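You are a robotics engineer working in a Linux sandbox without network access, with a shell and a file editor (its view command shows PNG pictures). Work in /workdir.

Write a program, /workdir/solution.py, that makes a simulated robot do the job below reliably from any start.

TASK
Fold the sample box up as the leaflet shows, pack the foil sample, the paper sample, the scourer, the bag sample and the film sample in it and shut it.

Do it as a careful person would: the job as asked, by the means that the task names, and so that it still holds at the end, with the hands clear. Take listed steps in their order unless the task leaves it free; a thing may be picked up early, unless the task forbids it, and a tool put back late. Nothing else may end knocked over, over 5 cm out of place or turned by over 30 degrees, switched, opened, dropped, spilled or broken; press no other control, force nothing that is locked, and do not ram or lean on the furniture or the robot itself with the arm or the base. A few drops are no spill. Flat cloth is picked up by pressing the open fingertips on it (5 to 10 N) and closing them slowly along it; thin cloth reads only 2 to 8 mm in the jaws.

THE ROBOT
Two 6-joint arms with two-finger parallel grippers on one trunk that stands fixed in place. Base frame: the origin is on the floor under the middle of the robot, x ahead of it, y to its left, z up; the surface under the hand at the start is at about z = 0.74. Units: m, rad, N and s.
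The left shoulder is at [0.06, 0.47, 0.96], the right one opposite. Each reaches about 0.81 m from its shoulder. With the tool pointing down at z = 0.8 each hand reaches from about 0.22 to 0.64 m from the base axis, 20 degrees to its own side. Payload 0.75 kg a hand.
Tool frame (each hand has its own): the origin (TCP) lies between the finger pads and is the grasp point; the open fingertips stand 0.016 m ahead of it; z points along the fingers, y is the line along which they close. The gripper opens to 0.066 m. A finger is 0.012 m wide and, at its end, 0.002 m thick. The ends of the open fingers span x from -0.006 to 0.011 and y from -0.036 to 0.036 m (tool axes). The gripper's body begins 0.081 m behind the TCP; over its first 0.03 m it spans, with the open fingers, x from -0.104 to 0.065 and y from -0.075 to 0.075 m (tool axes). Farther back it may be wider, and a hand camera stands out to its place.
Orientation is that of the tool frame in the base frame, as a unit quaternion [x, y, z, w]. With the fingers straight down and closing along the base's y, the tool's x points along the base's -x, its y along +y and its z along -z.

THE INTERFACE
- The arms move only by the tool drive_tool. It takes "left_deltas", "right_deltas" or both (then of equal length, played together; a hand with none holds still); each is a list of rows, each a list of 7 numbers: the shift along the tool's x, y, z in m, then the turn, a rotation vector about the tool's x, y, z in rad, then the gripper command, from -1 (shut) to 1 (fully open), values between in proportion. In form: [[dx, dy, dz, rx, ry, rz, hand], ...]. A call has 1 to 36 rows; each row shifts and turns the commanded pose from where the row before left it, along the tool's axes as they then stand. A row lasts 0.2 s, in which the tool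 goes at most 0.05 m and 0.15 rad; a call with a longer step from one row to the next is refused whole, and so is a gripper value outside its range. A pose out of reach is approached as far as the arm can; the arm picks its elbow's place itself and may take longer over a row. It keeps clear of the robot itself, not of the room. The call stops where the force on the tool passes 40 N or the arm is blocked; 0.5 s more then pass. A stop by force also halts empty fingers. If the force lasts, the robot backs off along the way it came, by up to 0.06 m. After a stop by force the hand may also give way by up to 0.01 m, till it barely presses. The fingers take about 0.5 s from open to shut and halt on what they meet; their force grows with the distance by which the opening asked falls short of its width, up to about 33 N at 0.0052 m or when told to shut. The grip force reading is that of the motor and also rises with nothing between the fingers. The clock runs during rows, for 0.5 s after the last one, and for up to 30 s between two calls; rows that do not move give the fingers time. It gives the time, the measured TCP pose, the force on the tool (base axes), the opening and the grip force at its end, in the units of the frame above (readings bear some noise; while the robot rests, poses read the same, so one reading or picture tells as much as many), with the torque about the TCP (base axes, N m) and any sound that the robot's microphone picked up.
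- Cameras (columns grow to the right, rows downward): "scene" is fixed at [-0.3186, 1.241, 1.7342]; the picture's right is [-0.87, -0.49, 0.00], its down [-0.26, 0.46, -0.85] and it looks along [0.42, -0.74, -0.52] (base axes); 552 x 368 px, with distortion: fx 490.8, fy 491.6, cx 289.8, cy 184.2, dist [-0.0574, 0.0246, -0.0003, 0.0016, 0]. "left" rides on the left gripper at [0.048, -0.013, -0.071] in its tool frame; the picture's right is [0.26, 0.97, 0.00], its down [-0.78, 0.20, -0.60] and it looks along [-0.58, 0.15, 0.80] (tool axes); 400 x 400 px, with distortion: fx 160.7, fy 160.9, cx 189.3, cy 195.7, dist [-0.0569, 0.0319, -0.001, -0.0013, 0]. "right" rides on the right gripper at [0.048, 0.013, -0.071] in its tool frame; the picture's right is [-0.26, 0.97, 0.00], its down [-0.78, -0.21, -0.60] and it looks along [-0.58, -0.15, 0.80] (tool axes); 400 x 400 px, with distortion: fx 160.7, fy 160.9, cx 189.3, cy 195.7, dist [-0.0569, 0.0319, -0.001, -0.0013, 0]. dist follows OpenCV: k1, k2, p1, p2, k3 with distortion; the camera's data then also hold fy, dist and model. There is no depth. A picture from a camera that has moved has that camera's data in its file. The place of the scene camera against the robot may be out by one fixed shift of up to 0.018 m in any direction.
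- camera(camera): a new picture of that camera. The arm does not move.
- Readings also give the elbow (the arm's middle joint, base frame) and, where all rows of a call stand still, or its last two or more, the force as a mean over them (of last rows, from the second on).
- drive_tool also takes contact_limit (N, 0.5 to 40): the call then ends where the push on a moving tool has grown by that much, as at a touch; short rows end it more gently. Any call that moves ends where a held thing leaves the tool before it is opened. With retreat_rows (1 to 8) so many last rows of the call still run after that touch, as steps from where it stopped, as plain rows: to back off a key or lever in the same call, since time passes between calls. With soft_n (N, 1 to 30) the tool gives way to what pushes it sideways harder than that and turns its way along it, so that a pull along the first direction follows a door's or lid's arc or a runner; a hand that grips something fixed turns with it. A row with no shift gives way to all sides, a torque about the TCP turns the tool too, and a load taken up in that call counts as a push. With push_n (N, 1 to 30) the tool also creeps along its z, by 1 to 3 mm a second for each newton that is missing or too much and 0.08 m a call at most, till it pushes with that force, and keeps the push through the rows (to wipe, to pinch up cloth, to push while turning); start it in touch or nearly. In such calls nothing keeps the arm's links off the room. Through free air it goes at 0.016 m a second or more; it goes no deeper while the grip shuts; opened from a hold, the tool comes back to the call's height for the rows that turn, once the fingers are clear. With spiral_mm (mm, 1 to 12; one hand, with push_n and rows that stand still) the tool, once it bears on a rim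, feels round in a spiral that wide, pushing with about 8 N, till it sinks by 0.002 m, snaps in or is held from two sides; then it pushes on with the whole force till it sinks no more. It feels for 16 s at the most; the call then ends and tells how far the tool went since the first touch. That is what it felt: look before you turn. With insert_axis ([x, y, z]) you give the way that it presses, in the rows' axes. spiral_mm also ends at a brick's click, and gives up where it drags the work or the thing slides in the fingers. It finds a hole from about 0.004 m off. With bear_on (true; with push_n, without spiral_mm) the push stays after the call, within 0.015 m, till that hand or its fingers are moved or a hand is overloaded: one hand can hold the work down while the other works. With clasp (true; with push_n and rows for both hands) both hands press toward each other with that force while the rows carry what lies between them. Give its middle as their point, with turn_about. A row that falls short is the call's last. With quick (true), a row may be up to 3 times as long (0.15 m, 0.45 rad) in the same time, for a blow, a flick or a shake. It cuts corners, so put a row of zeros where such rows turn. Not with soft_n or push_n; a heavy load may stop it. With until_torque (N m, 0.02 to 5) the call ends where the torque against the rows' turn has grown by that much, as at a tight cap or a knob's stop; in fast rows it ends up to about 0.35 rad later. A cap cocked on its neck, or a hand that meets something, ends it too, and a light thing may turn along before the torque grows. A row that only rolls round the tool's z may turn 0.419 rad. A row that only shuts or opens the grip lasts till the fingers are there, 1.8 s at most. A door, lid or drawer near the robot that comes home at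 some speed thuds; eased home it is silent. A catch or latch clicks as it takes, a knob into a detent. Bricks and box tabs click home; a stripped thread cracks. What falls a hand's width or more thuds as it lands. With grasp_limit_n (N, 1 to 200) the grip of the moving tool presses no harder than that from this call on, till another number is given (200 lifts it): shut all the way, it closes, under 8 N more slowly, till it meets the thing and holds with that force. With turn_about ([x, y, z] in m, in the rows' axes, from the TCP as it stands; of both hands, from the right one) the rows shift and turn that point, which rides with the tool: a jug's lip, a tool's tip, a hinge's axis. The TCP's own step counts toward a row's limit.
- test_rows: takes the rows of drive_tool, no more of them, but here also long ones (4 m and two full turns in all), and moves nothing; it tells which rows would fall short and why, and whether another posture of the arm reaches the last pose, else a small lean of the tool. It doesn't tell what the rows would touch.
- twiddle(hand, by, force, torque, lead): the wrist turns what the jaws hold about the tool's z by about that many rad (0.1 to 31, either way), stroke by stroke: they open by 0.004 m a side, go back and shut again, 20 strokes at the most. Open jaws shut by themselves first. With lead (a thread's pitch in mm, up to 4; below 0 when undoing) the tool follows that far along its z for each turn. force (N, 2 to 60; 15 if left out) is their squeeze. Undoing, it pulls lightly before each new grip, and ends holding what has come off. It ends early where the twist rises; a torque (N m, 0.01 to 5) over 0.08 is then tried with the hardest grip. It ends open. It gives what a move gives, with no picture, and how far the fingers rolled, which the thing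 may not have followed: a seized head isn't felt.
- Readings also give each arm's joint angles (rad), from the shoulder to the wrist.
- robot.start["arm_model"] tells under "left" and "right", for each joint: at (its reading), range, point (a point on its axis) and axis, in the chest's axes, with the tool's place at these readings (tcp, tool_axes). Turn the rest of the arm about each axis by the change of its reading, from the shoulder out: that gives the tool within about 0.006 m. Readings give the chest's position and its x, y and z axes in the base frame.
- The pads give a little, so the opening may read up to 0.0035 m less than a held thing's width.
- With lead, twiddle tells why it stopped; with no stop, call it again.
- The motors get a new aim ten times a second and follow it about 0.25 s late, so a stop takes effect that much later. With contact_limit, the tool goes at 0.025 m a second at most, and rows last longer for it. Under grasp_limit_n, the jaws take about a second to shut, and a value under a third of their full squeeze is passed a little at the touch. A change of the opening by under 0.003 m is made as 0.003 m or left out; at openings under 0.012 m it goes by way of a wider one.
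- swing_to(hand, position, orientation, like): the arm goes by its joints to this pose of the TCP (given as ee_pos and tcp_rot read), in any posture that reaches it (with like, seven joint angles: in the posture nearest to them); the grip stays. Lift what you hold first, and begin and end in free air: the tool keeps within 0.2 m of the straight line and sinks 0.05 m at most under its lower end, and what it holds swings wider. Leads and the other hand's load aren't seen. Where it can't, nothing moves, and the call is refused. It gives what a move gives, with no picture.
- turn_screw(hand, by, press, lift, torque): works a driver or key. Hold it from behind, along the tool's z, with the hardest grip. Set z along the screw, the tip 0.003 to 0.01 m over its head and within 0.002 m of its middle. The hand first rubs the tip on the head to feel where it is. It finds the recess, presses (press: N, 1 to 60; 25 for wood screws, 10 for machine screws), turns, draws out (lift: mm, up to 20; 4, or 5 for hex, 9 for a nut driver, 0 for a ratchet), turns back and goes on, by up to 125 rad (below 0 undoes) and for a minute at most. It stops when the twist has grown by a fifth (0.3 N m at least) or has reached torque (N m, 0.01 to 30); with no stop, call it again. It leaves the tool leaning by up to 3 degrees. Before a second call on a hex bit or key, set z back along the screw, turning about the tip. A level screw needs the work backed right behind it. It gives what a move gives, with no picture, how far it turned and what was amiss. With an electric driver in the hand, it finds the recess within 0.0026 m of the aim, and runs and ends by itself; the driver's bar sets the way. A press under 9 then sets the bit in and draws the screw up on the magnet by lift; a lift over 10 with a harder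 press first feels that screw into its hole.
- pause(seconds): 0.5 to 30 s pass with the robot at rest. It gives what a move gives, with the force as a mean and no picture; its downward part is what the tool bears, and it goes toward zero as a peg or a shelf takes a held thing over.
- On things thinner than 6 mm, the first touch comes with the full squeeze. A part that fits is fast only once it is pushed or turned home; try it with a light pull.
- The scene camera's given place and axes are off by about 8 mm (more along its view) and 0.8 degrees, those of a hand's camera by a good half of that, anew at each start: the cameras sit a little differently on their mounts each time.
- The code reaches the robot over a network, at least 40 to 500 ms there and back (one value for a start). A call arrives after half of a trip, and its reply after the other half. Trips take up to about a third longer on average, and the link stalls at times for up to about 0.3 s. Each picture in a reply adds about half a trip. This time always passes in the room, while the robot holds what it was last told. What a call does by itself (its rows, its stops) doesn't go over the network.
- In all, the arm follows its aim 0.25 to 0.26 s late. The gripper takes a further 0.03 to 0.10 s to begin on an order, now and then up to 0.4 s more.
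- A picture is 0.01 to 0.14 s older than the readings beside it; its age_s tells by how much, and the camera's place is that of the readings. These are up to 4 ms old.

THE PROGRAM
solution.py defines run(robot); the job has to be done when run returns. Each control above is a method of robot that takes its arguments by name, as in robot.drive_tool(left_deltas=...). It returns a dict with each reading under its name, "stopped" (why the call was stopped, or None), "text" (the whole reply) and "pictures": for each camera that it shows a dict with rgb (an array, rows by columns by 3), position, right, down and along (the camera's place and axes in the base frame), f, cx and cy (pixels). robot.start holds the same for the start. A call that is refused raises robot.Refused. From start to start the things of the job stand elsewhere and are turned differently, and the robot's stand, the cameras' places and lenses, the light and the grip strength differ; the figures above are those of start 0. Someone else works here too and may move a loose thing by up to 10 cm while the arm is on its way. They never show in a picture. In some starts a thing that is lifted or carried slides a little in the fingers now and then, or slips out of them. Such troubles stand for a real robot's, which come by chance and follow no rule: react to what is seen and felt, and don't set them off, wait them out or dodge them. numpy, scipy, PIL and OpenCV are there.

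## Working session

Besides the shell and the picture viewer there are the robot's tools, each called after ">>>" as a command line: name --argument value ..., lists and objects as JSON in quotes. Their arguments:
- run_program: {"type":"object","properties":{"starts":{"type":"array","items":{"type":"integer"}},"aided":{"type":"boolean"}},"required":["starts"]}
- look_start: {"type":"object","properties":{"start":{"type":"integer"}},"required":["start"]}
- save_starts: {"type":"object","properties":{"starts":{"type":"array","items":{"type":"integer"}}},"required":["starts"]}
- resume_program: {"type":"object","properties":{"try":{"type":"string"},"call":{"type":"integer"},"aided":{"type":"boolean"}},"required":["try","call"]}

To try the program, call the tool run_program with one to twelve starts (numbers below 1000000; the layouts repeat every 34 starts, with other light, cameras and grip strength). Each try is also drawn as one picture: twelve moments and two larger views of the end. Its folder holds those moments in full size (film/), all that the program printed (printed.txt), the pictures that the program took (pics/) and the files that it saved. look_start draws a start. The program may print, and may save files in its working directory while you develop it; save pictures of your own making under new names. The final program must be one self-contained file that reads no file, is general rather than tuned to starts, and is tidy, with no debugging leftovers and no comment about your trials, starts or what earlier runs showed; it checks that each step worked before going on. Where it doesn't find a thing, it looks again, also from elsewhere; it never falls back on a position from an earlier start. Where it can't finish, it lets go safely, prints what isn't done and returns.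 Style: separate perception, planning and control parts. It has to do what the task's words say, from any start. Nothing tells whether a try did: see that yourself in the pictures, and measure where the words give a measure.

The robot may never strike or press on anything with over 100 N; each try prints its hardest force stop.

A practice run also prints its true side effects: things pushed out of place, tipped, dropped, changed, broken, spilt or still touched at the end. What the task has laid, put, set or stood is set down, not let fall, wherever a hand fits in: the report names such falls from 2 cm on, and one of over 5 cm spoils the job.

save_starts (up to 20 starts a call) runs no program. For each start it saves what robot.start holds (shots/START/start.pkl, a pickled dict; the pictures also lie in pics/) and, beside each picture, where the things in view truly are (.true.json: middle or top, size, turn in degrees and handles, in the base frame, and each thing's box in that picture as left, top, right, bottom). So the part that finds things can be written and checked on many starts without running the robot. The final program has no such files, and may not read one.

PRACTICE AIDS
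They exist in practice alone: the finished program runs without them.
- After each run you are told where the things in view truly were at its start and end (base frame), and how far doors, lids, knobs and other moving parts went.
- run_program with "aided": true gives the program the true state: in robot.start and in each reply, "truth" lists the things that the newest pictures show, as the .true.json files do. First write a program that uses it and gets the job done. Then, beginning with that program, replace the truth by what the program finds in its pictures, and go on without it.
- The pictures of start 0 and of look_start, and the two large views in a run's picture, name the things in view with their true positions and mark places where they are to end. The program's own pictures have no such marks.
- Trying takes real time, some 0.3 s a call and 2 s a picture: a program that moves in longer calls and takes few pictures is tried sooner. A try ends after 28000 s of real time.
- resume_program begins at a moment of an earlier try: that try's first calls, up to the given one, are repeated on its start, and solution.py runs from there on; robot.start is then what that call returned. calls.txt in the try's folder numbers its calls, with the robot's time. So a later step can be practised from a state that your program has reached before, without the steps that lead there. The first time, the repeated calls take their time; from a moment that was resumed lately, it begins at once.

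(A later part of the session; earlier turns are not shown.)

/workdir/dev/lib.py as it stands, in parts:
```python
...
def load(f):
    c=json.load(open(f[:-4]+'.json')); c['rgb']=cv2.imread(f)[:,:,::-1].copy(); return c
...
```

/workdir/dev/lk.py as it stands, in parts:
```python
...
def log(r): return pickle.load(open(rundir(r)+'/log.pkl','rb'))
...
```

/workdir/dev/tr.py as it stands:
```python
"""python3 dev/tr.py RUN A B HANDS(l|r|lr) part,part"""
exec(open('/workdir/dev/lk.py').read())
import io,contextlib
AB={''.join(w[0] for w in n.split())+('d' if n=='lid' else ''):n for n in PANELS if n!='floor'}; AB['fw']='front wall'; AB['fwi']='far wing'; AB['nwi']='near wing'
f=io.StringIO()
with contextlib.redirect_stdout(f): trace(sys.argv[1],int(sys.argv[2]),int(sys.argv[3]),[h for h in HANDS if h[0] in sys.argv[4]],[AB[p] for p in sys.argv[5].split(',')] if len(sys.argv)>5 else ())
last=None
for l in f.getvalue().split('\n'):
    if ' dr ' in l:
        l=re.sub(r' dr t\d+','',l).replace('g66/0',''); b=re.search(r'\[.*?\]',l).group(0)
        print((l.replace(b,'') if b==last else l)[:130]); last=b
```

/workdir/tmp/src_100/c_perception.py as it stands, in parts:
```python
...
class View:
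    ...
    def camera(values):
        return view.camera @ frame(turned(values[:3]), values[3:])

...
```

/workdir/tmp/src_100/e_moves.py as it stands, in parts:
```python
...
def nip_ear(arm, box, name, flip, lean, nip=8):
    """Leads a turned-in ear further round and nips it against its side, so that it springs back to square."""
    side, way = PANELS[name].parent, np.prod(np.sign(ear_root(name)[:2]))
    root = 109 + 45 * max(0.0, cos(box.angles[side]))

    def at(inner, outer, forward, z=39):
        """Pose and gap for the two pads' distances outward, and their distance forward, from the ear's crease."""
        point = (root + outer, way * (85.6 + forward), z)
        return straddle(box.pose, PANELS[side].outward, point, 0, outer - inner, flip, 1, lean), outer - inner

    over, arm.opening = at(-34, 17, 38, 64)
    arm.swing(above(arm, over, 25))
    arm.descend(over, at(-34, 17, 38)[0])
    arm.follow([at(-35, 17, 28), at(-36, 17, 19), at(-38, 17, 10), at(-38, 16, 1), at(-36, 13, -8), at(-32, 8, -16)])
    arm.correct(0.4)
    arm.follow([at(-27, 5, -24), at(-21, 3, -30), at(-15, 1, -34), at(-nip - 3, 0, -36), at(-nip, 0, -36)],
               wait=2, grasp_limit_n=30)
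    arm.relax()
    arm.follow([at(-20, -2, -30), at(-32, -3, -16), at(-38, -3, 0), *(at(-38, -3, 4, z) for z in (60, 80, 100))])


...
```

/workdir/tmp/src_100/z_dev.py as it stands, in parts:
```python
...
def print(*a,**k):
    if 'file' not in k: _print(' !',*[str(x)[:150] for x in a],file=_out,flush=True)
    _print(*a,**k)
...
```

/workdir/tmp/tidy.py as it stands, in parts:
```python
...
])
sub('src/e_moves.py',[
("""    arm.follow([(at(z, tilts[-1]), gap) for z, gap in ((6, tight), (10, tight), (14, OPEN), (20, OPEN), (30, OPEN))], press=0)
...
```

```bash
cd /workdir && python3 dev/tr.py 101_start213 372 398 l fw,wt,iw; python3 dev/tr.py 101_start235 346 362 l fw,wt,iw; sed -n 378,400p runs/100_start213/calls.txt | tr '\n' ';'; echo; sed -n 420,440p runs/100_start213/calls.txt | tr '\n' ';'; echo; sed -n 459,478p runs/100_start213/calls.txt | tr '\n' ';'; echo;  sed -n 486,520p runs/100_start213/calls.txt | tr '\n' ';'
```

```text
373 [420 20 -3.1]  l(55 126 20) F(-15 9 5) 22 1 58 
374   l(58 81 66)g66/1 F(17 -5 -8) 71 1 58 
375   l(55 78 82) F(2 1 4) 85 1 58 
376   l(56 81 80)g54/0 F(-0 1 5) 85 1 58 
377   l(52 74 58)g54/0 F(-14 9 5) 83 4 82 
378   l(53 73 45)g54/0 F(-13 10 6) 82 7 98 
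379   l(53 73 33)g52/1 F(-11 6 7) 84 8 109 
380   l(54 72 25)g48/1 F(6 -4 1) 86 9 118 stopped in row 3 (left hand): the held thing left the tool; the commanded pose is now th
381   l(54 72 25)g48/0 F(6 -3 1) 86 9 117 
382   l(54 72 25)g48/1 F(3 -3 2) 86 9 117 
383 [421 19 -4.1]  l(54 77 29)g34/2 F(-1 1 1) 88 8 127 stopped in row 3 (left hand): the held thing left the tool; the commanded p
384   l(54 77 29)g34/2 F(-1 1 0) 88 8 127 
385   l(54 77 29)g34/4 F(-17 11 3) 88 8 127 
386 [422 18 -4.1]  l(56 86 27)g9/24 F(-20 18 1) 91 53 124 
387 [424 17 -4.1]  l(54 86 27)g8/32 F(-5 5 2) 90 57 122 
388 [424 16 -3.1]  l(55 86 26)g8/32 F(-5 5 2) 90 58 122 
390   l(55 86 26)g8/32 F(-3 4 2) 90 58 121 
391   l(55 86 26)g8/32 F(-4 4 2) 90 58 121 
392   l(56 86 27)g8/32 F(-4 3 2) 90 58 121 
393   l(56 86 26)g9/7 F(-6 5 3) 90 58 120 
394   l(55 86 25)g9/6 F(-5 4 2) 90 60 120 
395   l(56 86 25)g9/6 F(-4 5 2) 90 63 117 
396   l(56 86 25)g9/7 F(-6 5 1) 90 70 110 
397   l(56 86 25)g9/6 F(-18 16 1) 90 81 99 
398   l(56 86 26)g9/6 F(-17 16 1) 90 82 99 
346 [416 30 -2.9]  l(53 123 18) F(-17 11 5) 20 1 56 
347   l(60 82 66) F(20 -7 -8) 70 1 56 
348 [416 29 -2.9]  l(58 78 85) F(4 0 5) 88 1 56 
349   l(57 80 82)g54/0 F(3 -0 5) 88 1 56 
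350   l(53 72 60)g54/0 F(-16 12 4) 86 4 78 
351   l(53 72 44)g54/1 F(-12 9 7) 85 7 95 
352   l(53 70 39)g53/5 F(1 0 13) 87 7 100 
353 [417 29 -2.9]  l(52 73 23)g48/1 F(-4 2 2) 89 10 118 stopped in row 3 (left hand): the held thing left the tool; the commanded 
354   l(53 73 24)g48/1 F(-3 2 0) 89 10 118 
355   l(53 72 24)g48/1 F(7 -5 2) 89 9 118 
356 [417 28 -2.9]  l(54 76 26)g34/3 F(-3 2 -0) 90 11 127 stopped in row 3 (left hand): the held thing left the tool; the commanded
357   l(55 75 27)g34/3 F(-3 1 0) 90 10 127 
358 [417 27 -2.9]  l(55 76 28)g34/4 F(-20 15 4) 90 9 127 
359 [418 26 -3.9]  l(55 86 25)g9/32 F(-23 23 4) 91 54 124 
360 [419 24 -3.9]  l(54 87 25)g8/33 F(-19 18 3) 90 57 122 
361 [420 23 -3.9]  l(53 87 26)g8/33 F(-16 16 3) 90 58 121 
378 531.5 s swing_to;379 531.5 s camera;380 533.0 s swing_to;381 533.0 s camera;382 535.3 s swing_to;383 537.1 s drive_tool;384 540.0 s drive_tool;385 541.7 s drive_tool;386 543.0 s drive_tool;387 544.6 s drive_tool;388 545.8 s drive_tool;389 546.9 s drive_tool;390 548.5 s drive_tool;391 549.9 s drive_tool;392 551.0 s drive_tool;393 552.8 s drive_tool;394 553.9 s drive_tool;395 555.7 s drive_tool;396 557.4 s swing_to;397 559.8 s swing_to;398 560.9 s swing_to;399 561.0 s camera;400 562.4 s swing_to;
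420 585.7 s camera;421 587.1 s swing_to;422 587.2 s camera;423 588.9 s swing_to;424 591.3 s swing_to;425 593.1 s drive_tool;426 593.9 s drive_tool;427 595.5 s swing_to;428 597.2 s drive_tool;429 599.6 s drive_tool;430 601.1 s drive_tool;431 602.5 s drive_tool;432 604.1 s drive_tool;433 605.2 s drive_tool;434 606.4 s drive_tool;435 608.0 s drive_tool;436 609.3 s drive_tool;437 610.5 s drive_tool;438 612.0 s drive_tool;439 613.2 s drive_tool;440 614.9 s drive_tool;
459 637.1 s drive_tool;460 638.0 s drive_tool;461 639.6 s drive_tool;462 641.5 s drive_tool;463 642.9 s swing_to;464 644.6 s swing_to;465 644.6 s camera;466 646.1 s swing_to;467 646.1 s camera;468 647.9 s swing_to;469 650.3 s swing_to;470 652.0 s drive_tool;471 652.8 s drive_tool;472 654.4 s swing_to;473 656.0 s drive_tool;474 658.3 s drive_tool;475 659.9 s drive_tool;476 661.2 s drive_tool;477 662.8 s drive_tool;478 663.9 s drive_tool;
486 675.1 s swing_to;487 677.5 s swing_to;488 678.7 s swing_to;489 678.7 s camera;490 680.2 s swing_to;491 680.2 s camera;492 682.0 s swing_to;493 684.0 s swing_to;494 684.1 s camera;495 685.4 s swing_to;496 685.5 s camera;497 688.7 s swing_to;498 690.5 s drive_tool;499 691.2 s drive_tool;500 692.9 s swing_to;501 694.5 s drive_tool;502 696.9 s drive_tool;503 698.5 s drive_tool;504 699.8 s drive_tool;505 701.8 s drive_tool;506 702.9 s drive_tool;507 704.1 s drive_tool;508 705.7 s drive_tool;509 706.6 s drive_tool;510 707.3 s drive_tool;511 708.5 s drive_tool;512 711.1 s drive_tool;513 711.9 s drive_tool;514 713.4 s drive_tool;515 717.7 s swing_to;516 719.1 s drive_tool;517 720.4 s drive_tool;518 721.4 s drive_tool;519 722.7 s drive_tool;520 723.9 s drive_tool;
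```

```bash
cd /workdir && cat > solution.py <<'E'
import numpy as np
def run(robot):
    s=robot.start
    print(s.get('stopped'))
    print({k:np.round(s[k],4).tolist() for k in ('left_ee_pos','left_ft_force','left_finger_gap','left_grasp_force')})
    for cam in ('scene','left'):
        r=robot.camera(camera=cam)
        print([(t['name'][11:],round(t['now'],1)) for t in r['truth'] if 'now' in t and ('wall' in t['name'] or 'front' in t['name'] or 'side' in t['name'])],[(t['centre'],t['yaw']) for t in r['truth'] if t['name']=='sample box'])
E
```

```text
(no output)
```

>>> resume_program --try "100_start213" --call 390 --aided true

```text
start 213: the program ran to its end; ended at 549 s after 2 calls; force stops 0; side effects: trial box is still touched; trial box front is still touched; trial box inner is still touched; picture: runs/102_start213/film.png
truly, at the start (base frame, m): sample box middle [0.411, 0.014, 0.741], turned 150.0 degrees; foil sample middle [0.361, 0.324, 0.751], turned 128.0 degrees; sample box inside top [0.41, 0.012, 0.743], turned 150.0 degrees; paper sample middle [0.702, 0.248, 0.751], turned -119.0 degrees; scourer middle [0.424, -0.505, 0.751], turned -111.0 degrees; bag sample middle [0.341, -0.37, 0.753], turned 3.0 degrees; film sample middle [0.523, -0.39, 0.753], turned 21.0 degrees; sample box left lid wing middle [0.404, -0.25, 0.741], turned to 0.0 degrees (shut 90.0, open 0.0); sample box lid middle [0.297, -0.184, 0.741], turned to -0.0 degrees (shut 90.0, open 0.0); sample box left back ear middle [0.472, -0.154, 0.741], turned to 0.0 degrees (shut 90.0, open 0.0); sample box back wall middle [0.353, -0.087, 0.741], turned to -0.0 degrees (shut 90.0, open 0.0); sample box lid flap middle [0.243, -0.277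, 0.741], turned to 0.0 degrees (shut 90.0, open 0.0); sample box right side middle [0.293, 0.082, 0.741], turned to 0.0 degrees (shut 90.0, open 0.0); sample box right lid wing middle [0.186, -0.124, 0.741], turned to 0.0 degrees (shut 90.0, open 0.0); sample box right back ear middle [0.235, -0.018, 0.741], turned to 0.0 degrees (shut 90.0, open 0.0); sample box right front ear middle [0.351, 0.182, 0.741], turned to -0.0 degrees (shut 90.0, open 0.0)
truly, at the end (base frame, m): sample box middle [0.42, 0.018, 0.741], turned 176.0 degrees; foil sample middle [0.421, 0.344, 0.751], turned 120.0 degrees; sample box inside top [0.42, 0.017, 0.743], turned 176.0 degrees; paper sample middle [0.702, 0.248, 0.751], turned -119.0 degrees; scourer middle [0.424, -0.505, 0.751], turned -111.0 degrees; bag sample middle [0.363, -0.434, 0.753], turned 29.0 degrees; film sample middle [0.506, -0.522, 0.753], turned 59.0 degrees; sample box back wall middle [0.412, -0.098, 0.741], turned to 0.0 degrees (shut 90.0, open 0.0); sample box wall top middle [0.426, 0.106, 0.8], turned to 8.3 degrees (shut 90.0, open 0.0); sample box inner wall middle [0.425, 0.079, 0.795], turned to 98.2 degrees (shut 90.0, open 0.0); sample box front wall middle [0.426, 0.107, 0.769], turned to 91.2 degrees (shut 90.0, open 0.0); sample box right back ear middle [0.333, -0.061, 0.771], turned to 90.7 degrees (shut 90.0, open 0.0); sample box left back ear middle [0.495, -0.069, 0.77], turned to 96.5 degrees (shut 90.0, open 0.0); sample box left side middle [0.53, 0.011, 0.769], turned to 87.7 degrees (shut 90.0, open 0.0); sample box right side middle [0.309, 0.026, 0.769], turned to 85.2 degrees (shut 90.0, open 0.0); sample box right front ear middle [0.343, 0.102, 0.771], turned to 105.3 degrees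 (shut 90.0, open 0.0)
truly, parts that move: sample box left lid wing turns from 90 (shut) to 0 (open) degrees: 0 at the start, 0 to 0 on the way, 0 at the end; sample box lid turns from 90 (shut) to 0 (open) degrees: -0 at the start, -0 to -0 on the way, -0 at the end; sample box left back ear turns from 90 (shut) to 0 (open) degrees: 0 at the start, -48.6 to 172 on the way, 96.5 at the end; sample box back wall turns from 90 (shut) to 0 (open) degrees: -0 at the start, -0.1 to -0 on the way, 0 at the end; sample box lid flap turns from 90 (shut) to 0 (open) degrees: 0 at the start, 0 to 0 on the way, 0 at the end; sample box right side turns from 90 (shut) to 0 (open) degrees: 0 at the start, 0 to 159 on the way, 85.2 at the end; sample box right lid wing turns from 90 (shut) to 0 (open) degrees: 0 at the start, 0 to 0 on the way, 0 at the end; sample box right back ear turns from 90 (shut) to 0 (open) degrees: 0 at the start, -67.8 to 172 on the way, 90.7 at the end
None
{'left_ee_pos': [0.49, 0.0946, 0.7983], 'left_ft_force': [0.1, 2.6, 21.8], 'left_finger_gap': 0.0493, 'left_grasp_force': 4.1}
[('left front ear', 113.3), ('back wall', 0.0), ('wall top', 8.3), ('inner wall', 98.1), ('front wall', 91.2), ('left side', 87.7), ('right side', 85.2)] [([0.42, 0.018, 0.741], 176.0)]
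[('back wall', 0.0), ('wall top', 8.3), ('inner wall', 98.2), ('front wall', 91.2), ('left side', 87.7), ('right side', 85.2)] [([0.42, 0.018, 0.741], 176.0)]
```

```bash
cd /workdir && cat > tmp/ears.py <<'E'
import pickle,glob,sys,numpy as np,re
for d in sorted(glob.glob('runs/099_*')+glob.glob('runs/101_*')+glob.glob('runs/096_*')):
    try: log=pickle.load(open(d+'/log.pkl','rb'))
    except Exception as e: continue
    out=open(d+'/out.txt').read()
    st={int(m[1]):int(m[2]) for m in re.finditer(r'^(\d+) #(\d+) t',out,re.M)}
    def at(n,name):
        e=[l for l in log if l[0]<=n][-1][4].get(name,{}); return e.get('now',np.nan)
    s=''
    if 10 not in st: continue
    n0=st[10]; n1=st.get(11,log[-1][0])
    for name in ('left front ear','right front ear'):
        s+=' | %s @9 %.0f @10 %.0f max %.0f'%(name[0],at(st[9],name),at(n0,name),max(at(n,name) for n in range(n0,n1)))
    F=max(l[3]['left_ft_force'][2] for l in log if n0<l[0]<n1 and 'left_ft_force' in l[3])
    print(d[5:8],d[14:],s,'Fz %.0f'%F,'calls',n1-n0)
E
python3 tmp/ears.py
```

```text
096 49  | l @9 92 @10 92 max 94 | r @9 93 @10 92 max 92 Fz 11 calls 37
096 51  | l @9 98 @10 98 max 112 | r @9 91 @10 91 max 106 Fz 24 calls 60
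096 52  | l @9 92 @10 92 max 99 | r @9 99 @10 99 max 99 Fz 11 calls 33
096 53  | l @9 92 @10 92 max 97 | r @9 93 @10 92 max 92 Fz 15 calls 38
096 54  | l @9 93 @10 93 max 109 | r @9 94 @10 94 max 94 Fz 17 calls 36
096 57  | l @9 91 @10 91 max 97 | r @9 91 @10 91 max 91 Fz 12 calls 34
096 58  | l @9 91 @10 91 max 101 | r @9 91 @10 91 max 91 Fz 28 calls 34
096 59  | l @9 90 @10 90 max 93 | r @9 90 @10 90 max 90 Fz 11 calls 33
096 61  | l @9 98 @10 98 max 120 | r @9 92 @10 91 max 92 Fz 26 calls 63
096 63  | l @9 91 @10 91 max 97 | r @9 91 @10 91 max 95 Fz 18 calls 33
096 75  | l @9 92 @10 91 max 121 | r @9 92 @10 92 max 109 Fz 13 calls 83
096 80  | l @9 92 @10 92 max 124 | r @9 90 @10 90 max 91 Fz 22 calls 130
099 103  | l @9 90 @10 90 max 92 | r @9 91 @10 91 max 91 Fz 18 calls 83
099 108  | l @9 91 @10 91 max 91 | r @9 91 @10 91 max 91 Fz 8 calls 50
099 112  | l @9 90 @10 90 max 91 | r @9 90 @10 90 max 90 Fz 9 calls 32
099 116  | l @9 91 @10 91 max 92 | r @9 92 @10 91 max 91 Fz 12 calls 34
099 51  | l @9 92 @10 91 max 95 | r @9 91 @10 91 max 94 Fz 11 calls 34
099 57  | l @9 90 @10 90 max 94 | r @9 92 @10 92 max 92 Fz 15 calls 85
099 64  | l @9 99 @10 99 max 103 | r @9 95 @10 95 max 95 Fz 9 calls 33
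099 65  | l @9 93 @10 93 max 94 | r @9 93 @10 93 max 93 Fz 8 calls 41
099 66  | l @9 92 @10 92 max 92 | r @9 91 @10 91 max 91 Fz 9 calls 32
099 67  | l @9 90 @10 90 max 91 | r @9 91 @10 91 max 91 Fz 8 calls 32
099 75  | l @9 92 @10 92 max 93 | r @9 94 @10 94 max 94 Fz 8 calls 34
099 80  | l @9 92 @10 92 max 92 | r @9 91 @10 91 max 91 Fz 13 calls 34
101 213  | l @9 92 @10 92 max 93 | r @9 90 @10 90 max 90 Fz 7 calls 37
101 235  | l @9 97 @10 97 max 98 | r @9 99 @10 99 max 99 Fz 13 calls 59
```

>>> resume_program --try "100_start213" --call 381 --aided true

```text
start 213: the program ran to its end; ended at 533 s after 2 calls; force stops 0; side effects: trial box is still touched; picture: runs/103_start213/film.png
truly, at the start (base frame, m): sample box middle [0.411, 0.014, 0.741], turned 150.0 degrees; foil sample middle [0.361, 0.324, 0.751], turned 128.0 degrees; sample box inside top [0.41, 0.012, 0.743], turned 150.0 degrees; paper sample middle [0.702, 0.248, 0.751], turned -119.0 degrees; scourer middle [0.424, -0.505, 0.751], turned -111.0 degrees; bag sample middle [0.341, -0.37, 0.753], turned 3.0 degrees; film sample middle [0.523, -0.39, 0.753], turned 21.0 degrees; sample box left lid wing middle [0.404, -0.25, 0.741], turned to 0.0 degrees (shut 90.0, open 0.0); sample box lid middle [0.297, -0.184, 0.741], turned to -0.0 degrees (shut 90.0, open 0.0); sample box left back ear middle [0.472, -0.154, 0.741], turned to 0.0 degrees (shut 90.0, open 0.0); sample box back wall middle [0.353, -0.087, 0.741], turned to -0.0 degrees (shut 90.0, open 0.0); sample box lid flap middle [0.243, -0.277, 0.741], turned to 0.0 degrees (shut 90.0, open 0.0); sample box right side middle [0.293, 0.082, 0.741], turned to 0.0 degrees (shut 90.0, open 0.0); sample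 box right lid wing middle [0.186, -0.124, 0.741], turned to 0.0 degrees (shut 90.0, open 0.0); sample box right back ear middle [0.235, -0.018, 0.741], turned to 0.0 degrees (shut 90.0, open 0.0); sample box right front ear middle [0.351, 0.182, 0.741], turned to -0.0 degrees (shut 90.0, open 0.0)
truly, at the end (base frame, m): sample box middle [0.42, 0.019, 0.741], turned 176.0 degrees; foil sample middle [0.421, 0.344, 0.751], turned 120.0 degrees; sample box inside top [0.42, 0.017, 0.743], turned 176.0 degrees; paper sample middle [0.702, 0.248, 0.751], turned -119.0 degrees; scourer middle [0.424, -0.505, 0.751], turned -111.0 degrees; bag sample middle [0.363, -0.434, 0.753], turned 29.0 degrees; film sample middle [0.506, -0.522, 0.753], turned 59.0 degrees; sample box back wall middle [0.413, -0.098, 0.741], turned to 0.0 degrees (shut 90.0, open 0.0); sample box left back ear middle [0.496, -0.068, 0.771], turned to 96.5 degrees (shut 90.0, open 0.0); sample box right back ear middle [0.331, -0.061, 0.773], turned to 90.7 degrees (shut 90.0, open 0.0); sample box right side middle [0.307, 0.026, 0.769], turned to 81.9 degrees (shut 90.0, open 0.0); sample box left side middle [0.531, 0.012, 0.769], turned to 86.0 degrees (shut 90.0, open 0.0); sample box left front ear middle [0.507, 0.094, 0.771], turned to 100.2 degrees (shut 90.0, open 0.0); sample box lid middle [0.405, -0.209, 0.741], turned to -0.0 degrees (shut 90.0, open 0.0); sample box right front ear middle [0.342, 0.108, 0.773], turned to 92.8 degrees (shut 90.0, open 0.0); sample box inner wall middle [0.43, 0.171, 0.789], turned to 57.8 degrees (shut 90.0, open 0.0)
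truly, parts that move: sample box left lid wing turns from 90 (shut) to 0 (open) degrees: 0 at the start, 0 to 0 on the way, 0 at the end; sample box lid turns from 90 (shut) to 0 (open) degrees: -0 at the start, -0 to -0 on the way, -0 at the end; sample box left back ear turns from 90 (shut) to 0 (open) degrees: 0 at the start, -48.6 to 172 on the way, 96.5 at the end; sample box back wall turns from 90 (shut) to 0 (open) degrees: -0 at the start, -0.1 to -0 on the way, 0 at the end; sample box lid flap turns from 90 (shut) to 0 (open) degrees: 0 at the start, 0 to 0 on the way, 0 at the end; sample box right side turns from 90 (shut) to 0 (open) degrees: 0 at the start, 0 to 159 on the way, 81.9 at the end; sample box right lid wing turns from 90 (shut) to 0 (open) degrees: 0 at the start, 0 to 0 on the way, 0 at the end; sample box right back ear turns from 90 (shut) to 0 (open) degrees: 0 at the start, -67.8 to 172 on the way, 90.7 at the end
None
{'left_ee_pos': [0.4327, 0.2178, 0.9651], 'left_ft_force': [-14.4, 4.5, -2.3], 'left_finger_gap': 0.0655, 'left_grasp_force': 0.0}
[('back wall', 0.0), ('right side', 81.9), ('left side', 86.0), ('left front ear', 100.2), ('right front ear', 92.8), ('inner wall', 57.8)] [([0.42, 0.019, 0.741], 176.0)]
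[('back wall', 0.0), ('right side', 81.9), ('left side', 86.0), ('left front ear', 100.2), ('right front ear', 92.8), ('inner wall', 57.8)] [([0.42, 0.019, 0.741], 176.0)]
```

```bash
cd /workdir && for r in 099_start64 101_start235 096_start51 096_start61 096_start52 099_start65 099_start66; do echo == $r; sed -n '/^5 #/,/^6 #/p;/^8 #/,/^9 #/p' runs/$r/out.txt | sed -E 's/\[[^]]*\]//; s/ e\([^)]*\)//; s/; the commanded.*//; s/ t[0-9]+//' | tr -s ' ' | tr '\n' '|' | cut -c1-900; echo; done
```

```text
== 099_start64
5 #146 fold in the far ears| #150 a0.98 ffe=-34/-34| #162 a0.96 fs=91/89 ffe=75/76| #167 STOP stopped in row 7 (left hand): the held thing left the tool| #174 a0.98 fs=90/89 ffe=102/99| #184 a0.99 fbe=-34/-34| #196 a0.98 fs=91/89 fbe=78/76| #201 STOP stopped in row 7 (right hand): the held thing left the tool| #208 a0.98 fs=91/89 fbe=100/99|6 #208 place the blank for its near side|8 #284 fold in the near ears| #288 a0.98 nfe=-36/-36 ~nbe=-29/-36| #300 a0.95 ns=84/86 nfe=77/76 ~nbe=-29/-36| #310 a0.95 ns=85/86 nfe=95/95 ~nbe=-29/-36| #320 a0.98 nbe=-35/-36| #332 a0.94 ns=84/86 nbe=77/76| #342 a0.96 ns=84/86 nbe=92/92|9 #342 raise the front wall|

== 101_start235
5 #107 fold in the far ears| #111 a0.97 ffe=-31/-33| #123 a0.98 fs=90/89 ffe=75/75| #128 STOP stopped in row 7 (left hand): the held thing left the tool| #135 a0.97 fs=90/89 ffe=100/97| #145 a0.99 fbe=-33/-33| #157 a0.97 fs=91/89 fbe=76/74| #167 a0.97 fs=91/89 fbe=93/92|6 #167 place the blank for its near side|8 #218 fold in the near ears| #222 a0.99 nfe=-37/-36| #234 a0.92 ns=82/83 nfe=75/75 ~nbe=-36/-30| #239 STOP stopped in row 7 (left hand): the held thing left the tool| #240 STOP stopped in row 1 (left hand): the held thing left the tool| #247 a0.93 ns=83/83 nfe=98/99 ~nbe=-36/-30| #257 a0.99 nbe=-31/-30|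 #269 a0.93 ns=82/84 nbe=77/75| #279 a0.98 ns=82/84 nbe=94/93|9 #279 raise the front wall|

== 096_start51
5 #157 fold in the far ears| #161 a0.99 ffe=-15/-16| #173 a0.98 fs=84/84 ffe=75/75| #178 STOP stopped in row 7 (left hand): the held thing left the tool| #185 a0.99 fs=84/82 ffe=98/98| #195 a0.98 fbe=-16/-16| #207 a0.97 fs=86/84 fbe=77/75| #214 a0.99 | #225 a0.99 | #238 a0.96 fs=87/84 fbe=93/92|6 #238 place the blank for its near side|8 #306 fold in the near ears| #310 a0.91 nfe=-41/-36| #322 a0.89 ns=81/83 nfe=74/75 ~nbe=-36/-31| #332 a0.89 ns=81/83 nfe=91/91 ~nbe=-36/-31| #342 a0.99 nbe=-31/-31| #354 a0.90 ns=81/84 nbe=75/74| #364 a0.93 ns=81/84 nbe=94/93|9 #364 raise the front wall|

== 096_start61
5 #122 fold in the far ears| #126 a0.99 ffe=-14/-13| #138 a0.99 fs=85/84 ffe=74/74| #143 STOP stopped in row 7 (left hand): the held thing left the tool| #150 a0.99 fs=85/84 ffe=102/99| #160 a0.99 fbe=-13/-13| #172 a0.98 fs=86/84 fbe=77/76| #182 a0.98 fs=86/84 fbe=92/91|6 #182 place the blank for its near side|8 #233 fold in the near ears| #237 a0.97 nfe=-36/-35| #249 a0.96 ns=83/84 nfe=74/74| #259 a0.94 ns=83/84 nfe=91/92| #269 a0.98 nbe=-36/-35| #281 a0.92 ns=83/84 nbe=76/75| #286 STOP stopped in row 7 (right hand): the held thing left the tool| #293 a0.92 ns=83/84 nbe=99/98|9 #293 raise the front wall|

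== 096_start52
5 #170 fold in the far ears| #174 a0.96 ffe=-34/-34| #186 a0.99 fs=90/88 ffe=76/76| #196 a0.99 fs=91/88 ffe=95/92| #206 a0.99 fbe=-34/-34| #218 a0.98 fs=91/89 fbe=77/76| #228 a0.98 fs=90/89 fbe=93/92|6 #228 place the blank for its near side|8 #279 fold in the near ears| #283 a0.98 nfe=-37/-37| #295 a0.93 ns=84/86 nfe=75/76| #300 STOP stopped in row 7 (left hand): the held thing left the tool| #307 a0.97 ns=85/86 nfe=100/100| #317 a0.99 nbe=-36/-36| #329 a0.93 ns=84/86 nbe=77/76| #339 a0.93 ns=84/86 nbe=93/93|9 #339 raise the front wall|

== 099_start65
5 #105 fold in the far ears| #109 a0.97 ffe=-33/-34| #121 a0.98 fs=90/89 ffe=74/74| #131 a0.98 fs=90/89 ffe=96/93| #141 a0.98 fbe=-34/-34| #153 a0.98 fs=91/89 fbe=76/75| #163 a0.98 fs=91/89 fbe=95/94|6 #163 place the blank for its near side|8 #214 fold in the near ears| #218 a0.98 nfe=-37/-36 ~nbe=-30/-36| #230 a0.93 ns=83/84 nfe=75/75| #240 a0.95 ns=83/84 nfe=93/93| #250 a0.98 nbe=-35/-35| #262 a0.94 ns=82/85 nbe=77/75| #272 a0.93 ns=82/85 nbe=94/94|9 #272 raise the front wall|

== 099_start66
5 #177 fold in the far ears| #181 a0.98 ffe=-36/-36| #193 a0.98 fs=90/89 ffe=74/75| #203 a0.99 fs=92/90 ffe=95/92| #213 a0.99 fbe=-32/-32| #225 a0.97 fs=90/88 fbe=75/74| #235 a0.97 fs=93/91 fbe=93/92|6 #235 place the blank for its near side|8 #330 fold in the near ears| #334 a0.92 nfe=-38/-36 ~nbe=-30/-36| #346 a0.92 ns=82/84 nfe=76/75 ~nbe=-30/-36| #356 a0.93 ns=82/84 nfe=91/91 ~nbe=-30/-36| #366 a0.98 nbe=-35/-36| #378 a0.96 ns=83/85 nbe=77/75| #388 a0.98 ns=83/85 nbe=91/91|9 #388 raise the front wall|
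```

```bash
cd /workdir && python3 dev/tr.py 099_start64 165 171 l ffe,fs;  python3 dev/tr.py 101_start235 126 131 l ffe,fs; python3 dev/tr.py 099_start66 196 200 l ffe,fs; python3 dev/tr.py 099_start65 124 128 l ffe,fs; cat > tmp/nip.py <<'E'
import pickle,glob,sys,numpy as np,re
rows=[]
for d in sorted(glob.glob('runs/099_*')+glob.glob('runs/101_*')+glob.glob('runs/096_*')+glob.glob('runs/10[4-9]_*')):
    try: log=pickle.load(open(d+'/log.pkl','rb'))
    except Exception as e: continue
    s=''
    for i,(n,c,k,rep,T) in enumerate(log):
        for h in ('left','right'):
            R=k.get(h+'_deltas')
            if R and k.get('grasp_limit_n')==30 and len(R)>=5 and R[0][6]>-0.5:
                j=next(j for j in range(i,len(log)) if log[j][1]=='camera')+2
                T0=log[i-3][4]; T1=log[min(j,len(log)-1)][4]
                name=max([e for e in T1 if e.endswith(' ear')],key=lambda e:T1[e]['now']-T0[e]['now'])
                nxt=next(j for j in range(i+1,len(log)) if len(log[j][2].get(h+'_deltas',[]))>3)
                s+=' | %s%s g%.1f/%.0f dt%.1f %.0f'%(''.join(w[0] for w in name.split()),'*' if rep['stopped'] else ' ',rep[h+'_finger_gap']*1000,rep[h+'_grasp_force'],log[nxt][3]['time']-log[i-1][3]['time'],T1[name]['now'])
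    print(d[5:8],d[14:].ljust(3),s)
E
python3 tmp/nip.py
```

```text
165 [335 27 1.2]  l(100 120 39)g51/0 F(2 -3 7) 76 89 
166   l(97 67 39)g40/0 F(-12 14 2) 130 86 
167   l(107 49 39)g9/3 F(-5 4 -0) 172 89 stopped in row 7 (left hand): the held thing left the tool; the commanded pose is now the
168   l(106 49 39)g9/4 F(-4 3 -0) 172 89 
169   l(107 48 40)g9/5 F(-15 16 -3) 172 89 
170   l(92 84 112)g35/0 F(-1 0 -8) 99 89 
126 [335 27 2.1]  l(100 120 41)g51/0 F(5 -3 5) 75 89 
127   l(96 67 39)g40/0 F(-14 15 4) 128 86 
128 [335 26 2.1]  l(106 52 40)g8/4 F(-8 7 -1) 172 90 stopped in row 7 (left hand): the held thing left the tool; the commanded pos
129   l(106 52 39)g8/4 F(-7 7 -0) 172 90 
130   l(107 51 40)g9/5 F(-17 18 -4) 172 89 
131   l(88 84 111)g35/0 F(-3 2 -8) 98 89 
196 [331 21 -0.5]  l(102 121 40)g51/0 F(2 -2 6) 75 89 
197   l(97 67 40)g40/0 F(-13 13 4) 129 87 
198   l(107 52 40)g8/4 F(-17 18 4) 172 88 
199 [329 21 -0.5]  l(89 88 99)g35/0 F(-0 -1 -9) 92 90 
124 [334 27 2.1]  l(100 121 40)g51/0 F(3 -3 5) 74 89 
125   l(95 67 39)g40/0 F(-15 15 3) 126 85 
126   l(104 47 39)g8/8 F(-13 13 4) 172 90 
127 [333 27 2.1]  l(89 87 99)g35/0 F(-2 2 -9) 93 89 
096 49   | lfe  g8.6/5 dt4.3 92 | lbe  g8.6/3 dt4.4 92 | rfe  g8.2/3 dt4.4 93 | rbe  g8.2/4 dt4.4 92
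096 51   | lfe* g8.9/9 dt5.9 98 | lbe  g8.1/14 dt3.9 92 | rfe  g8.1/5 dt3.8 91 | rbe  g8.5/10 dt4.3 93
096 52   | lfe  g8.5/4 dt4.5 92 | lbe  g8.5/6 dt4.5 92 | rfe* g7.8/20 dt7.8 100 | rbe  g8.7/4 dt4.6 93
096 53   | lfe  g7.2/29 dt3.9 92 | lbe  g8.7/10 dt3.8 92 | rfe  g8.4/16 dt4.3 93 | rbe  g8.4/11 dt3.8 91
096 54   | lfe  g8.5/16 dt4.7 94 | lbe  g8.2/12 dt4.2 92 | rfe  g8.2/17 dt4.7 94 | rbe* g8.2/16 dt6.7 98
096 57   | lfe  g8.3/9 dt4.5 91 | lbe  g8.3/5 dt4.0 91 | rfe  g8.3/10 dt4.7 91 | rbe  g8.8/6 dt4.0 91
096 58   | lfe  g8.1/9 dt4.1 92 | lbe  g8.9/6 dt4.1 91 | rfe  g8.1/7 dt4.5 91 | rbe  g8.9/6 dt4.0 91
096 59   | lfe  g9.1/4 dt3.8 90 | lbe  g9.0/5 dt4.3 93 | rfe  g8.1/30 dt3.8 90 | rbe  g8.3/9 dt3.7 91
096 61   | lfe* g8.7/10 dt7.5 99 | lbe  g9.4/5 dt4.1 91 | rfe  g8.7/2 dt4.1 92 | rbe* g8.5/18 dt6.7 98
096 63   | lfe  g8.4/10 dt3.9 91 | lbe  g8.4/13 dt3.9 91 | rfe  g8.4/12 dt4.0 91 | rbe  g8.4/10 dt4.0 91
096 75   | lfe  g8.9/4 dt4.2 92 | lbe  g8.6/5 dt4.2 91 | rfe  g8.6/4 dt4.7 92 | rbe  g8.3/8 dt4.7 94
096 80   | lfe  g8.3/7 dt4.3 92 | lbe  g9.0/4 dt3.8 91 | rfe  g8.3/8 dt3.8 91 | rbe  g8.3/5 dt3.8 91
099 103  | lfe  g8.2/30 dt3.8 91 | lbe  g8.3/11 dt3.7 90 | rfe  g8.3/12 dt3.7 91 | rbe  g8.8/15 dt4.3 93
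099 108  | lfe  g8.3/9 dt4.1 91 | lbe  g8.3/6 dt4.3 92 | rfe  g8.3/10 dt4.1 91 | rbe  g8.6/12 dt4.6 94
099 112  | lfe  g8.3/4 dt4.3 91 | lbe  g8.6/8 dt3.9 90 | rfe  g8.1/29 dt3.8 90 | rbe  g8.3/4 dt3.9 92
099 116  | lfe  g8.4/7 dt3.8 91 | lbe  g8.7/3 dt3.8 91 | rfe  g7.6/23 dt4.4 92 | rbe  g8.6/8 dt3.8 90
099 51   | lfe  g8.5/9 dt3.8 92 | lbe  g8.5/8 dt3.8 90 | rfe  g8.5/6 dt3.8 91 | rbe  g8.5/5 dt3.8 91
099 57   | lfe  g8.6/6 dt4.5 90 | lbe  g8.3/8 dt3.9 91 | rfe  g8.3/18 dt3.9 92 | rbe  g8.3/5 dt3.9 92
099 64   | lfe* g8.7/3 dt7.1 99 | lbe* g8.5/4 dt7.6 99 | rfe  g8.9/5 dt5.1 95 | rbe  g8.4/9 dt4.5 92
099 65   | lfe  g8.5/8 dt4.7 93 | lbe  g8.1/29 dt4.7 94 | rfe  g9.1/8 dt4.7 93 | rbe  g8.1/28 dt4.7 94
099 66   | lfe  g8.3/4 dt4.0 92 | lbe  g7.4/27 dt4.1 92 | rfe  g8.3/10 dt4.0 91 | rbe  g8.0/24 dt4.0 91
099 67   | lfe  g8.3/7 dt3.9 91 | lbe  g8.1/25 dt4.0 92 | rfe  g9.2/7 dt4.0 91 | rbe  g9.4/11 dt4.0 92
099 75   | lfe  g8.3/14 dt4.3 92 | lbe* g9.2/2 dt8.8 101 | rfe  g9.2/4 dt4.8 94 | rbe  g8.3/2 dt4.2 92
099 80   | lfe  g8.0/6 dt4.3 92 | lbe  g8.6/4 dt3.8 91 | rfe  g9.3/7 dt3.8 91 | rbe  g8.6/25 dt3.8 91
101 213  | lfe  g8.7/8 dt4.2 93 | lbe  g9.0/4 dt3.7 92 | rfe  g8.4/5 dt3.7 90 | rbe  g8.4/9 dt4.2 91
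101 235  | lfe* g8.3/4 dt6.1 97 | lbe  g7.6/33 dt3.9 92 | rfe* g9.4/3 dt6.9 99 | rbe  g9.0/11 dt4.4 93
```

```bash
cd /workdir && python3 - <<'E'
p='src/e_moves.py'; s=open(p).read()
a="""at(-nip, 0, -36)],
               wait=2, grasp_limit_n=30)
"""
b="""at(-nip, 0, -36)],
               grasp_limit_n=30)
"""
assert s.count(a)==1; s=s.replace(a,b)
a='''    """Leads a turned-in ear further round and nips it against its side, so that it springs back to square."""
'''
b='''    """Leads a turned-in ear further round and nips it against its side, so that it springs back to square.

    The nip is brief: a crease sets with time, and an ear that stays too far in gets under the inner wall.
    """
'''
assert s.count(a)==1; s=s.replace(a,b)
open(p,'w').write(s)
E
sh mk.sh ''
```

```text
(no output)
```

>>> run_program --starts '[239,241,243,245,248,250,251,253,256,257,260,263]' --aided true

```text
start 239: the program ran to its end; ended at 1024 s after 684 calls; force stops 0; side effects: none; picture: runs/104_start239/film.png
truly, at the start (base frame, m): sample box middle [0.373, 0.047, 0.741], turned -166.0 degrees; foil sample middle [0.329, 0.342, 0.751], turned 95.0 degrees; sample box inside top [0.373, 0.045, 0.743], turned -166.0 degrees; paper sample middle [0.59, 0.302, 0.751], turned -25.0 degrees; scourer middle [0.303, -0.51, 0.751], turned 119.0 degrees; bag sample middle [0.262, -0.367, 0.753], turned 13.0 degrees; film sample middle [0.445, -0.403, 0.753], turned -18.0 degrees; sample box front wall middle [0.345, 0.16, 0.741], turned to -0.0 degrees (shut 90.0, open 0.0); sample box right side middle [0.24, 0.014, 0.741], turned to 0.0 degrees (shut 90.0, open 0.0); sample box wall top middle [0.338, 0.19, 0.741], turned to -0.0 degrees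 (shut 90.0, open 0.0); sample box right front ear middle [0.213, 0.126, 0.741], turned to -0.0 degrees (shut 90.0, open 0.0); sample box inner wall middle [0.331, 0.22, 0.741], turned to -0.0 degrees (shut 90.0, open 0.0); sample box back wall middle [0.401, -0.067, 0.741], turned to -0.0 degrees (shut 90.0, open 0.0); sample box left side middle [0.506, 0.079, 0.741], turned to 0.0 degrees (shut 90.0, open 0.0); sample box right lid wing middle [0.306, -0.208, 0.741], turned to 0.0 degrees (shut 90.0, open 0.0); sample box left front ear middle [0.478, 0.191, 0.741], turned to -0.0 degrees (shut 90.0, open 0.0)
truly, at the end (base frame, m): sample box middle [0.382, 0.035, 0.741], turned -180.0 degrees; foil sample middle [0.446, 0.022, 0.754], turned 90.0 degrees; sample box inside top [0.382, 0.033, 0.743], turned -180.0 degrees; paper sample middle [0.4, 0.025, 0.754], turned -90.0 degrees; sample box wall top middle [0.382, 0.121, 0.797], turned to 78.6 degrees (shut 90.0, open 0.0); sample box front wall middle [0.382, 0.124, 0.769], turned to 89.7 degrees (shut 90.0, open 0.0); sample box lid flap middle [0.382, 0.114, 0.772], turned to 88.3 degrees (shut 90.0, open 0.0); sample box back wall middle [0.382, -0.054, 0.769], turned to 89.9 degrees (shut 90.0, open 0.0); sample box right back ear middle [0.302, -0.051, 0.769], turned to 89.6 degrees (shut 90.0, open 0.0); sample box lid middle [0.382, 0.03, 0.796], turned to 90.6 degrees (shut 90.0, open 0.0); sample box left back ear middle [0.462, -0.051, 0.769], turned to 89.6 degrees (shut 90.0, open 0.0); sample box right lid wing middle [0.277, 0.033, 0.774], turned to 89.8 degrees (shut 90.0, open 0.0); sample box right side middle [0.273, 0.035, 0.769], turned to 89.3 degrees (shut 90.0, open 0.0); sample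 box left lid wing middle [0.487, 0.033, 0.774], turned to 88.6 degrees (shut 90.0, open 0.0); sample box left side middle [0.491, 0.035, 0.769], turned to 89.3 degrees (shut 90.0, open 0.0); guide bar middle [0.489, 0.669, 0.751], turned 0.0 degrees
truly, parts that move: sample box front wall turns from 90 (shut) to 0 (open) degrees: -0 at the start, -0.1 to 90.5 on the way, 89.7 at the end; sample box right side turns from 90 (shut) to 0 (open) degrees: 0 at the start, 0 to 160.6 on the way, 89.3 at the end; sample box wall top turns from 90 (shut) to 0 (open) degrees: -0 at the start, -0.6 to 81.4 on the way, 78.6 at the end; sample box right front ear turns from 90 (shut) to 0 (open) degrees: -0 at the start, -74.7 to 172 on the way, 89.6 at the end; sample box inner wall turns from 90 (shut) to 0 (open) degrees: -0 at the start, -0.1 to 132.5 on the way, 101.7 at the end; sample box back wall turns from 90 (shut) to 0 (open) degrees: -0 at the start, -0.2 to 90.5 on the way, 89.9 at the end; sample box left side turns from 90 (shut) to 0 (open) degrees: 0 at the start, 0 to 159.3 on the way, 89.3 at the end; sample box right lid wing turns from 90 (shut) to 0 (open) degrees: 0 at the start, 0 to 172 on the way, 89.8 at the end

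start 241: the program ran to its end; ended at 1056 s after 715 calls; force stops 0; side effects: none; picture: runs/104_start241/film.png
truly, at the start (base frame, m): sample box middle [0.34, -0.067, 0.741], turned 172.0 degrees; foil sample middle [0.304, 0.271, 0.751], turned 126.0 degrees; sample box inside top [0.34, -0.069, 0.743], turned 172.0 degrees; paper sample middle [0.644, 0.222, 0.751], turned -25.0 degrees; scourer middle [0.477, -0.569, 0.751], turned 58.0 degrees; bag sample middle [0.275, -0.479, 0.753], turned -17.0 degrees; film sample middle [0.516, -0.475, 0.753], turned -4.0 degrees; sample box front wall middle [0.356, 0.049, 0.741], turned to -0.0 degrees (shut 90.0, open 0.0); sample box right front ear middle [0.22, 0.065, 0.741], turned to -0.0 degrees (shut 90.0, open 0.0); sample box wall top middle [0.36, 0.079, 0.741], turned to -0.0 degrees (shut 90.0, open 0.0); sample box right side middle [0.205, -0.049, 0.741], turned to 0.0 degrees (shut 90.0, open 0.0); sample box inner wall middle [0.364, 0.109, 0.741], turned to -0.0 degrees (shut 90.0, open 0.0); sample box back wall middle [0.324, -0.183, 0.741], turned to -0.0 degrees (shut 90.0, open 0.0); sample box right back ear middle [0.189, -0.163, 0.741], turned to 0.0 degrees (shut 90.0, open 0.0); sample box left front ear middle [0.491, 0.028, 0.741], turned to -0.0 degrees (shut 90.0, open 0.0); sample box left side middle [0.476, -0.086, 0.741], turned to 0.0 degrees (shut 90.0, open 0.0)
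truly, at the end (base frame, m): sample box middle [0.388, 0.026, 0.741], turned 179.0 degrees; foil sample middle [0.453, 0.014, 0.754], turned -92.0 degrees; sample box inside top [0.388, 0.025, 0.743], turned 179.0 degrees; paper sample middle [0.407, 0.018, 0.754], turned -91.0 degrees; bag sample middle [0.275, -0.479, 0.753], turned -17.0 degrees; film sample middle [0.516, -0.475, 0.753], turned -4.0 degrees; sample box lid flap middle [0.383, -0.288, 0.818], turned to 52.3 degrees (shut 90.0, open 0.0); sample box wall top middle [0.39, 0.112, 0.797], turned to 78.5 degrees (shut 90.0, open 0.0); sample box front wall middle [0.39, 0.116, 0.769], turned to 89.6 degrees (shut 90.0, open 0.0); sample box inner wall middle [0.389, 0.108, 0.771], turned to 100.6 degrees (shut 90.0, open 0.0); sample box left lid wing middle [0.489, -0.197, 0.798], turned to 88.8 degrees (shut 90.0, open 0.0); sample box lid middle [0.384, -0.198, 0.776], turned to -1.6 degrees (shut 90.0, open 0.0); sample box right lid wing middle [0.279, -0.194, 0.798], turned to 87.5 degrees (shut 90.0, open 0.0); sample box right side middle [0.278, 0.028, 0.769], turned to 88.7 degrees (shut 90.0, open 0.0); guide bar middle [0.539, 0.569, 0.751], turned 0.0 degrees; sample box left side middle [0.498, 0.024, 0.769], turned to 88.7 degrees (shut 90.0, open 0.0)
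truly, parts that move: sample box front wall turns from 90 (shut) to 0 (open) degrees: -0 at the start, -0.1 to 90.5 on the way, 89.6 at the end; sample box right front ear turns from 90 (shut) to 0 (open) degrees: -0 at the start, -73.4 to 172 on the way, 89.6 at the end; sample box wall top turns from 90 (shut) to 0 (open) degrees: -0 at the start, -0.4 to 80.2 on the way, 78.5 at the end; sample box right side turns from 90 (shut) to 0 (open) degrees: 0 at the start, 0 to 160.2 on the way, 88.7 at the end; sample box inner wall turns from 90 (shut) to 0 (open) degrees: -0 at the start, -0.1 to 123.9 on the way, 100.6 at the end; sample box back wall turns from 90 (shut) to 0 (open) degrees: -0 at the start, -0.1 to 60.3 on the way, 15.5 at the end; sample box right back ear turns from 90 (shut) to 0 (open) degrees: 0 at the start, -73.4 to 172 on the way, 88.3 at the end; sample box left front ear turns from 90 (shut) to 0 (open) degrees: -0 at the start, -40.9 to 172 on the way, 89.6 at the end

start 243: the program ran to its end; ended at 1118 s after 731 calls; force stops 0; side effects: none; picture: runs/104_start243/film.png
truly, at the start (base frame, m): sample box middle [0.42, 0.037, 0.741], turned 172.0 degrees; foil sample middle [0.319, 0.341, 0.751], turned -172.0 degrees; sample box inside top [0.42, 0.036, 0.743], turned 172.0 degrees; paper sample middle [0.504, 0.359, 0.751], turned 148.0 degrees; scourer middle [0.405, -0.513, 0.751], turned 54.0 degrees; bag sample middle [0.277, -0.415, 0.753], turned -35.0 degrees; film sample middle [0.542, -0.348, 0.753], turned 24.0 degrees; sample box right side middle [0.285, 0.057, 0.741], turned to 0.0 degrees (shut 90.0, open 0.0); sample box right front ear middle [0.302, 0.171, 0.741], turned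 to -0.0 degrees (shut 90.0, open 0.0); sample box front wall middle [0.437, 0.153, 0.741], turned to -0.0 degrees (shut 90.0, open 0.0); sample box wall top middle [0.441, 0.183, 0.741], turned to -0.0 degrees (shut 90.0, open 0.0); sample box right back ear middle [0.268, -0.057, 0.741], turned to 0.0 degrees (shut 90.0, open 0.0); sample box back wall middle [0.403, -0.078, 0.741], turned to -0.0 degrees (shut 90.0, open 0.0); sample box inner wall middle [0.446, 0.213, 0.741], turned to -0.0 degrees (shut 90.0, open 0.0); sample box lid flap middle [0.371, -0.294, 0.741], turned to 0.0 degrees (shut 90.0, open 0.0); sample box lid middle [0.386, -0.188, 0.741], turned to 0.0 degrees (shut 90.0, open 0.0)
truly, at the end (base frame, m): sample box middle [0.389, 0.026, 0.741], turned 179.0 degrees; foil sample middle [0.452, 0.016, 0.754], turned -91.0 degrees; sample box inside top [0.389, 0.024, 0.743], turned 179.0 degrees; paper sample middle [0.407, 0.012, 0.754], turned -91.0 degrees; sample box wall top middle [0.39, 0.112, 0.797], turned to 80.0 degrees (shut 90.0, open 0.0); sample box front wall middle [0.391, 0.115, 0.769], turned to 89.6 degrees (shut 90.0, open 0.0); sample box inner wall middle [0.39, 0.109, 0.771], turned to 100.3 degrees (shut 90.0, open 0.0); sample box lid flap middle [0.39, 0.104, 0.772], turned to 85.8 degrees (shut 90.0, open 0.0); sample box back wall middle [0.388, -0.064, 0.769], turned to 87.7 degrees (shut 90.0, open 0.0); sample box right back ear middle [0.309, -0.059, 0.769], turned to 89.7 degrees (shut 90.0, open 0.0); sample box lid middle [0.389, 0.019, 0.796], turned to 92.7 degrees (shut 90.0, open 0.0); sample box left back ear middle [0.468, -0.061, 0.769], turned to 89.7 degrees (shut 90.0, open 0.0); sample box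 right lid wing middle [0.285, 0.023, 0.774], turned to 89.3 degrees (shut 90.0, open 0.0); sample box right side middle [0.28, 0.027, 0.769], turned to 89.3 degrees (shut 90.0, open 0.0); sample box left lid wing middle [0.495, 0.021, 0.774], turned to 88.4 degrees (shut 90.0, open 0.0); sample box left side middle [0.499, 0.025, 0.769], turned to 89.3 degrees (shut 90.0, open 0.0)
truly, parts that move: sample box right side turns from 90 (shut) to 0 (open) degrees: 0 at the start, 0 to 160 on the way, 89.3 at the end; sample box right front ear turns from 90 (shut) to 0 (open) degrees: -0 at the start, -71.9 to 172 on the way, 89.6 at the end; sample box front wall turns from 90 (shut) to 0 (open) degrees: -0 at the start, -0.1 to 90.5 on the way, 89.6 at the end; sample box wall top turns from 90 (shut) to 0 (open) degrees: -0 at the start, -0.8 to 80.2 on the way, 80 at the end; sample box right back ear turns from 90 (shut) to 0 (open) degrees: 0 at the start, -71.9 to 172 on the way, 89.7 at the end; sample box back wall turns from 90 (shut) to 0 (open) degrees: -0 at the start, -0.1 to 90.5 on the way, 87.7 at the end; sample box inner wall turns from 90 (shut) to 0 (open) degrees: -0 at the start, -0.1 to 129.9 on the way, 100.3 at the end; sample box lid flap turns from 90 (shut) to 0 (open) degrees: 0 at the start, 0 to 107.9 on the way, 85.8 at the end
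Backing off: the film sample has slipped out

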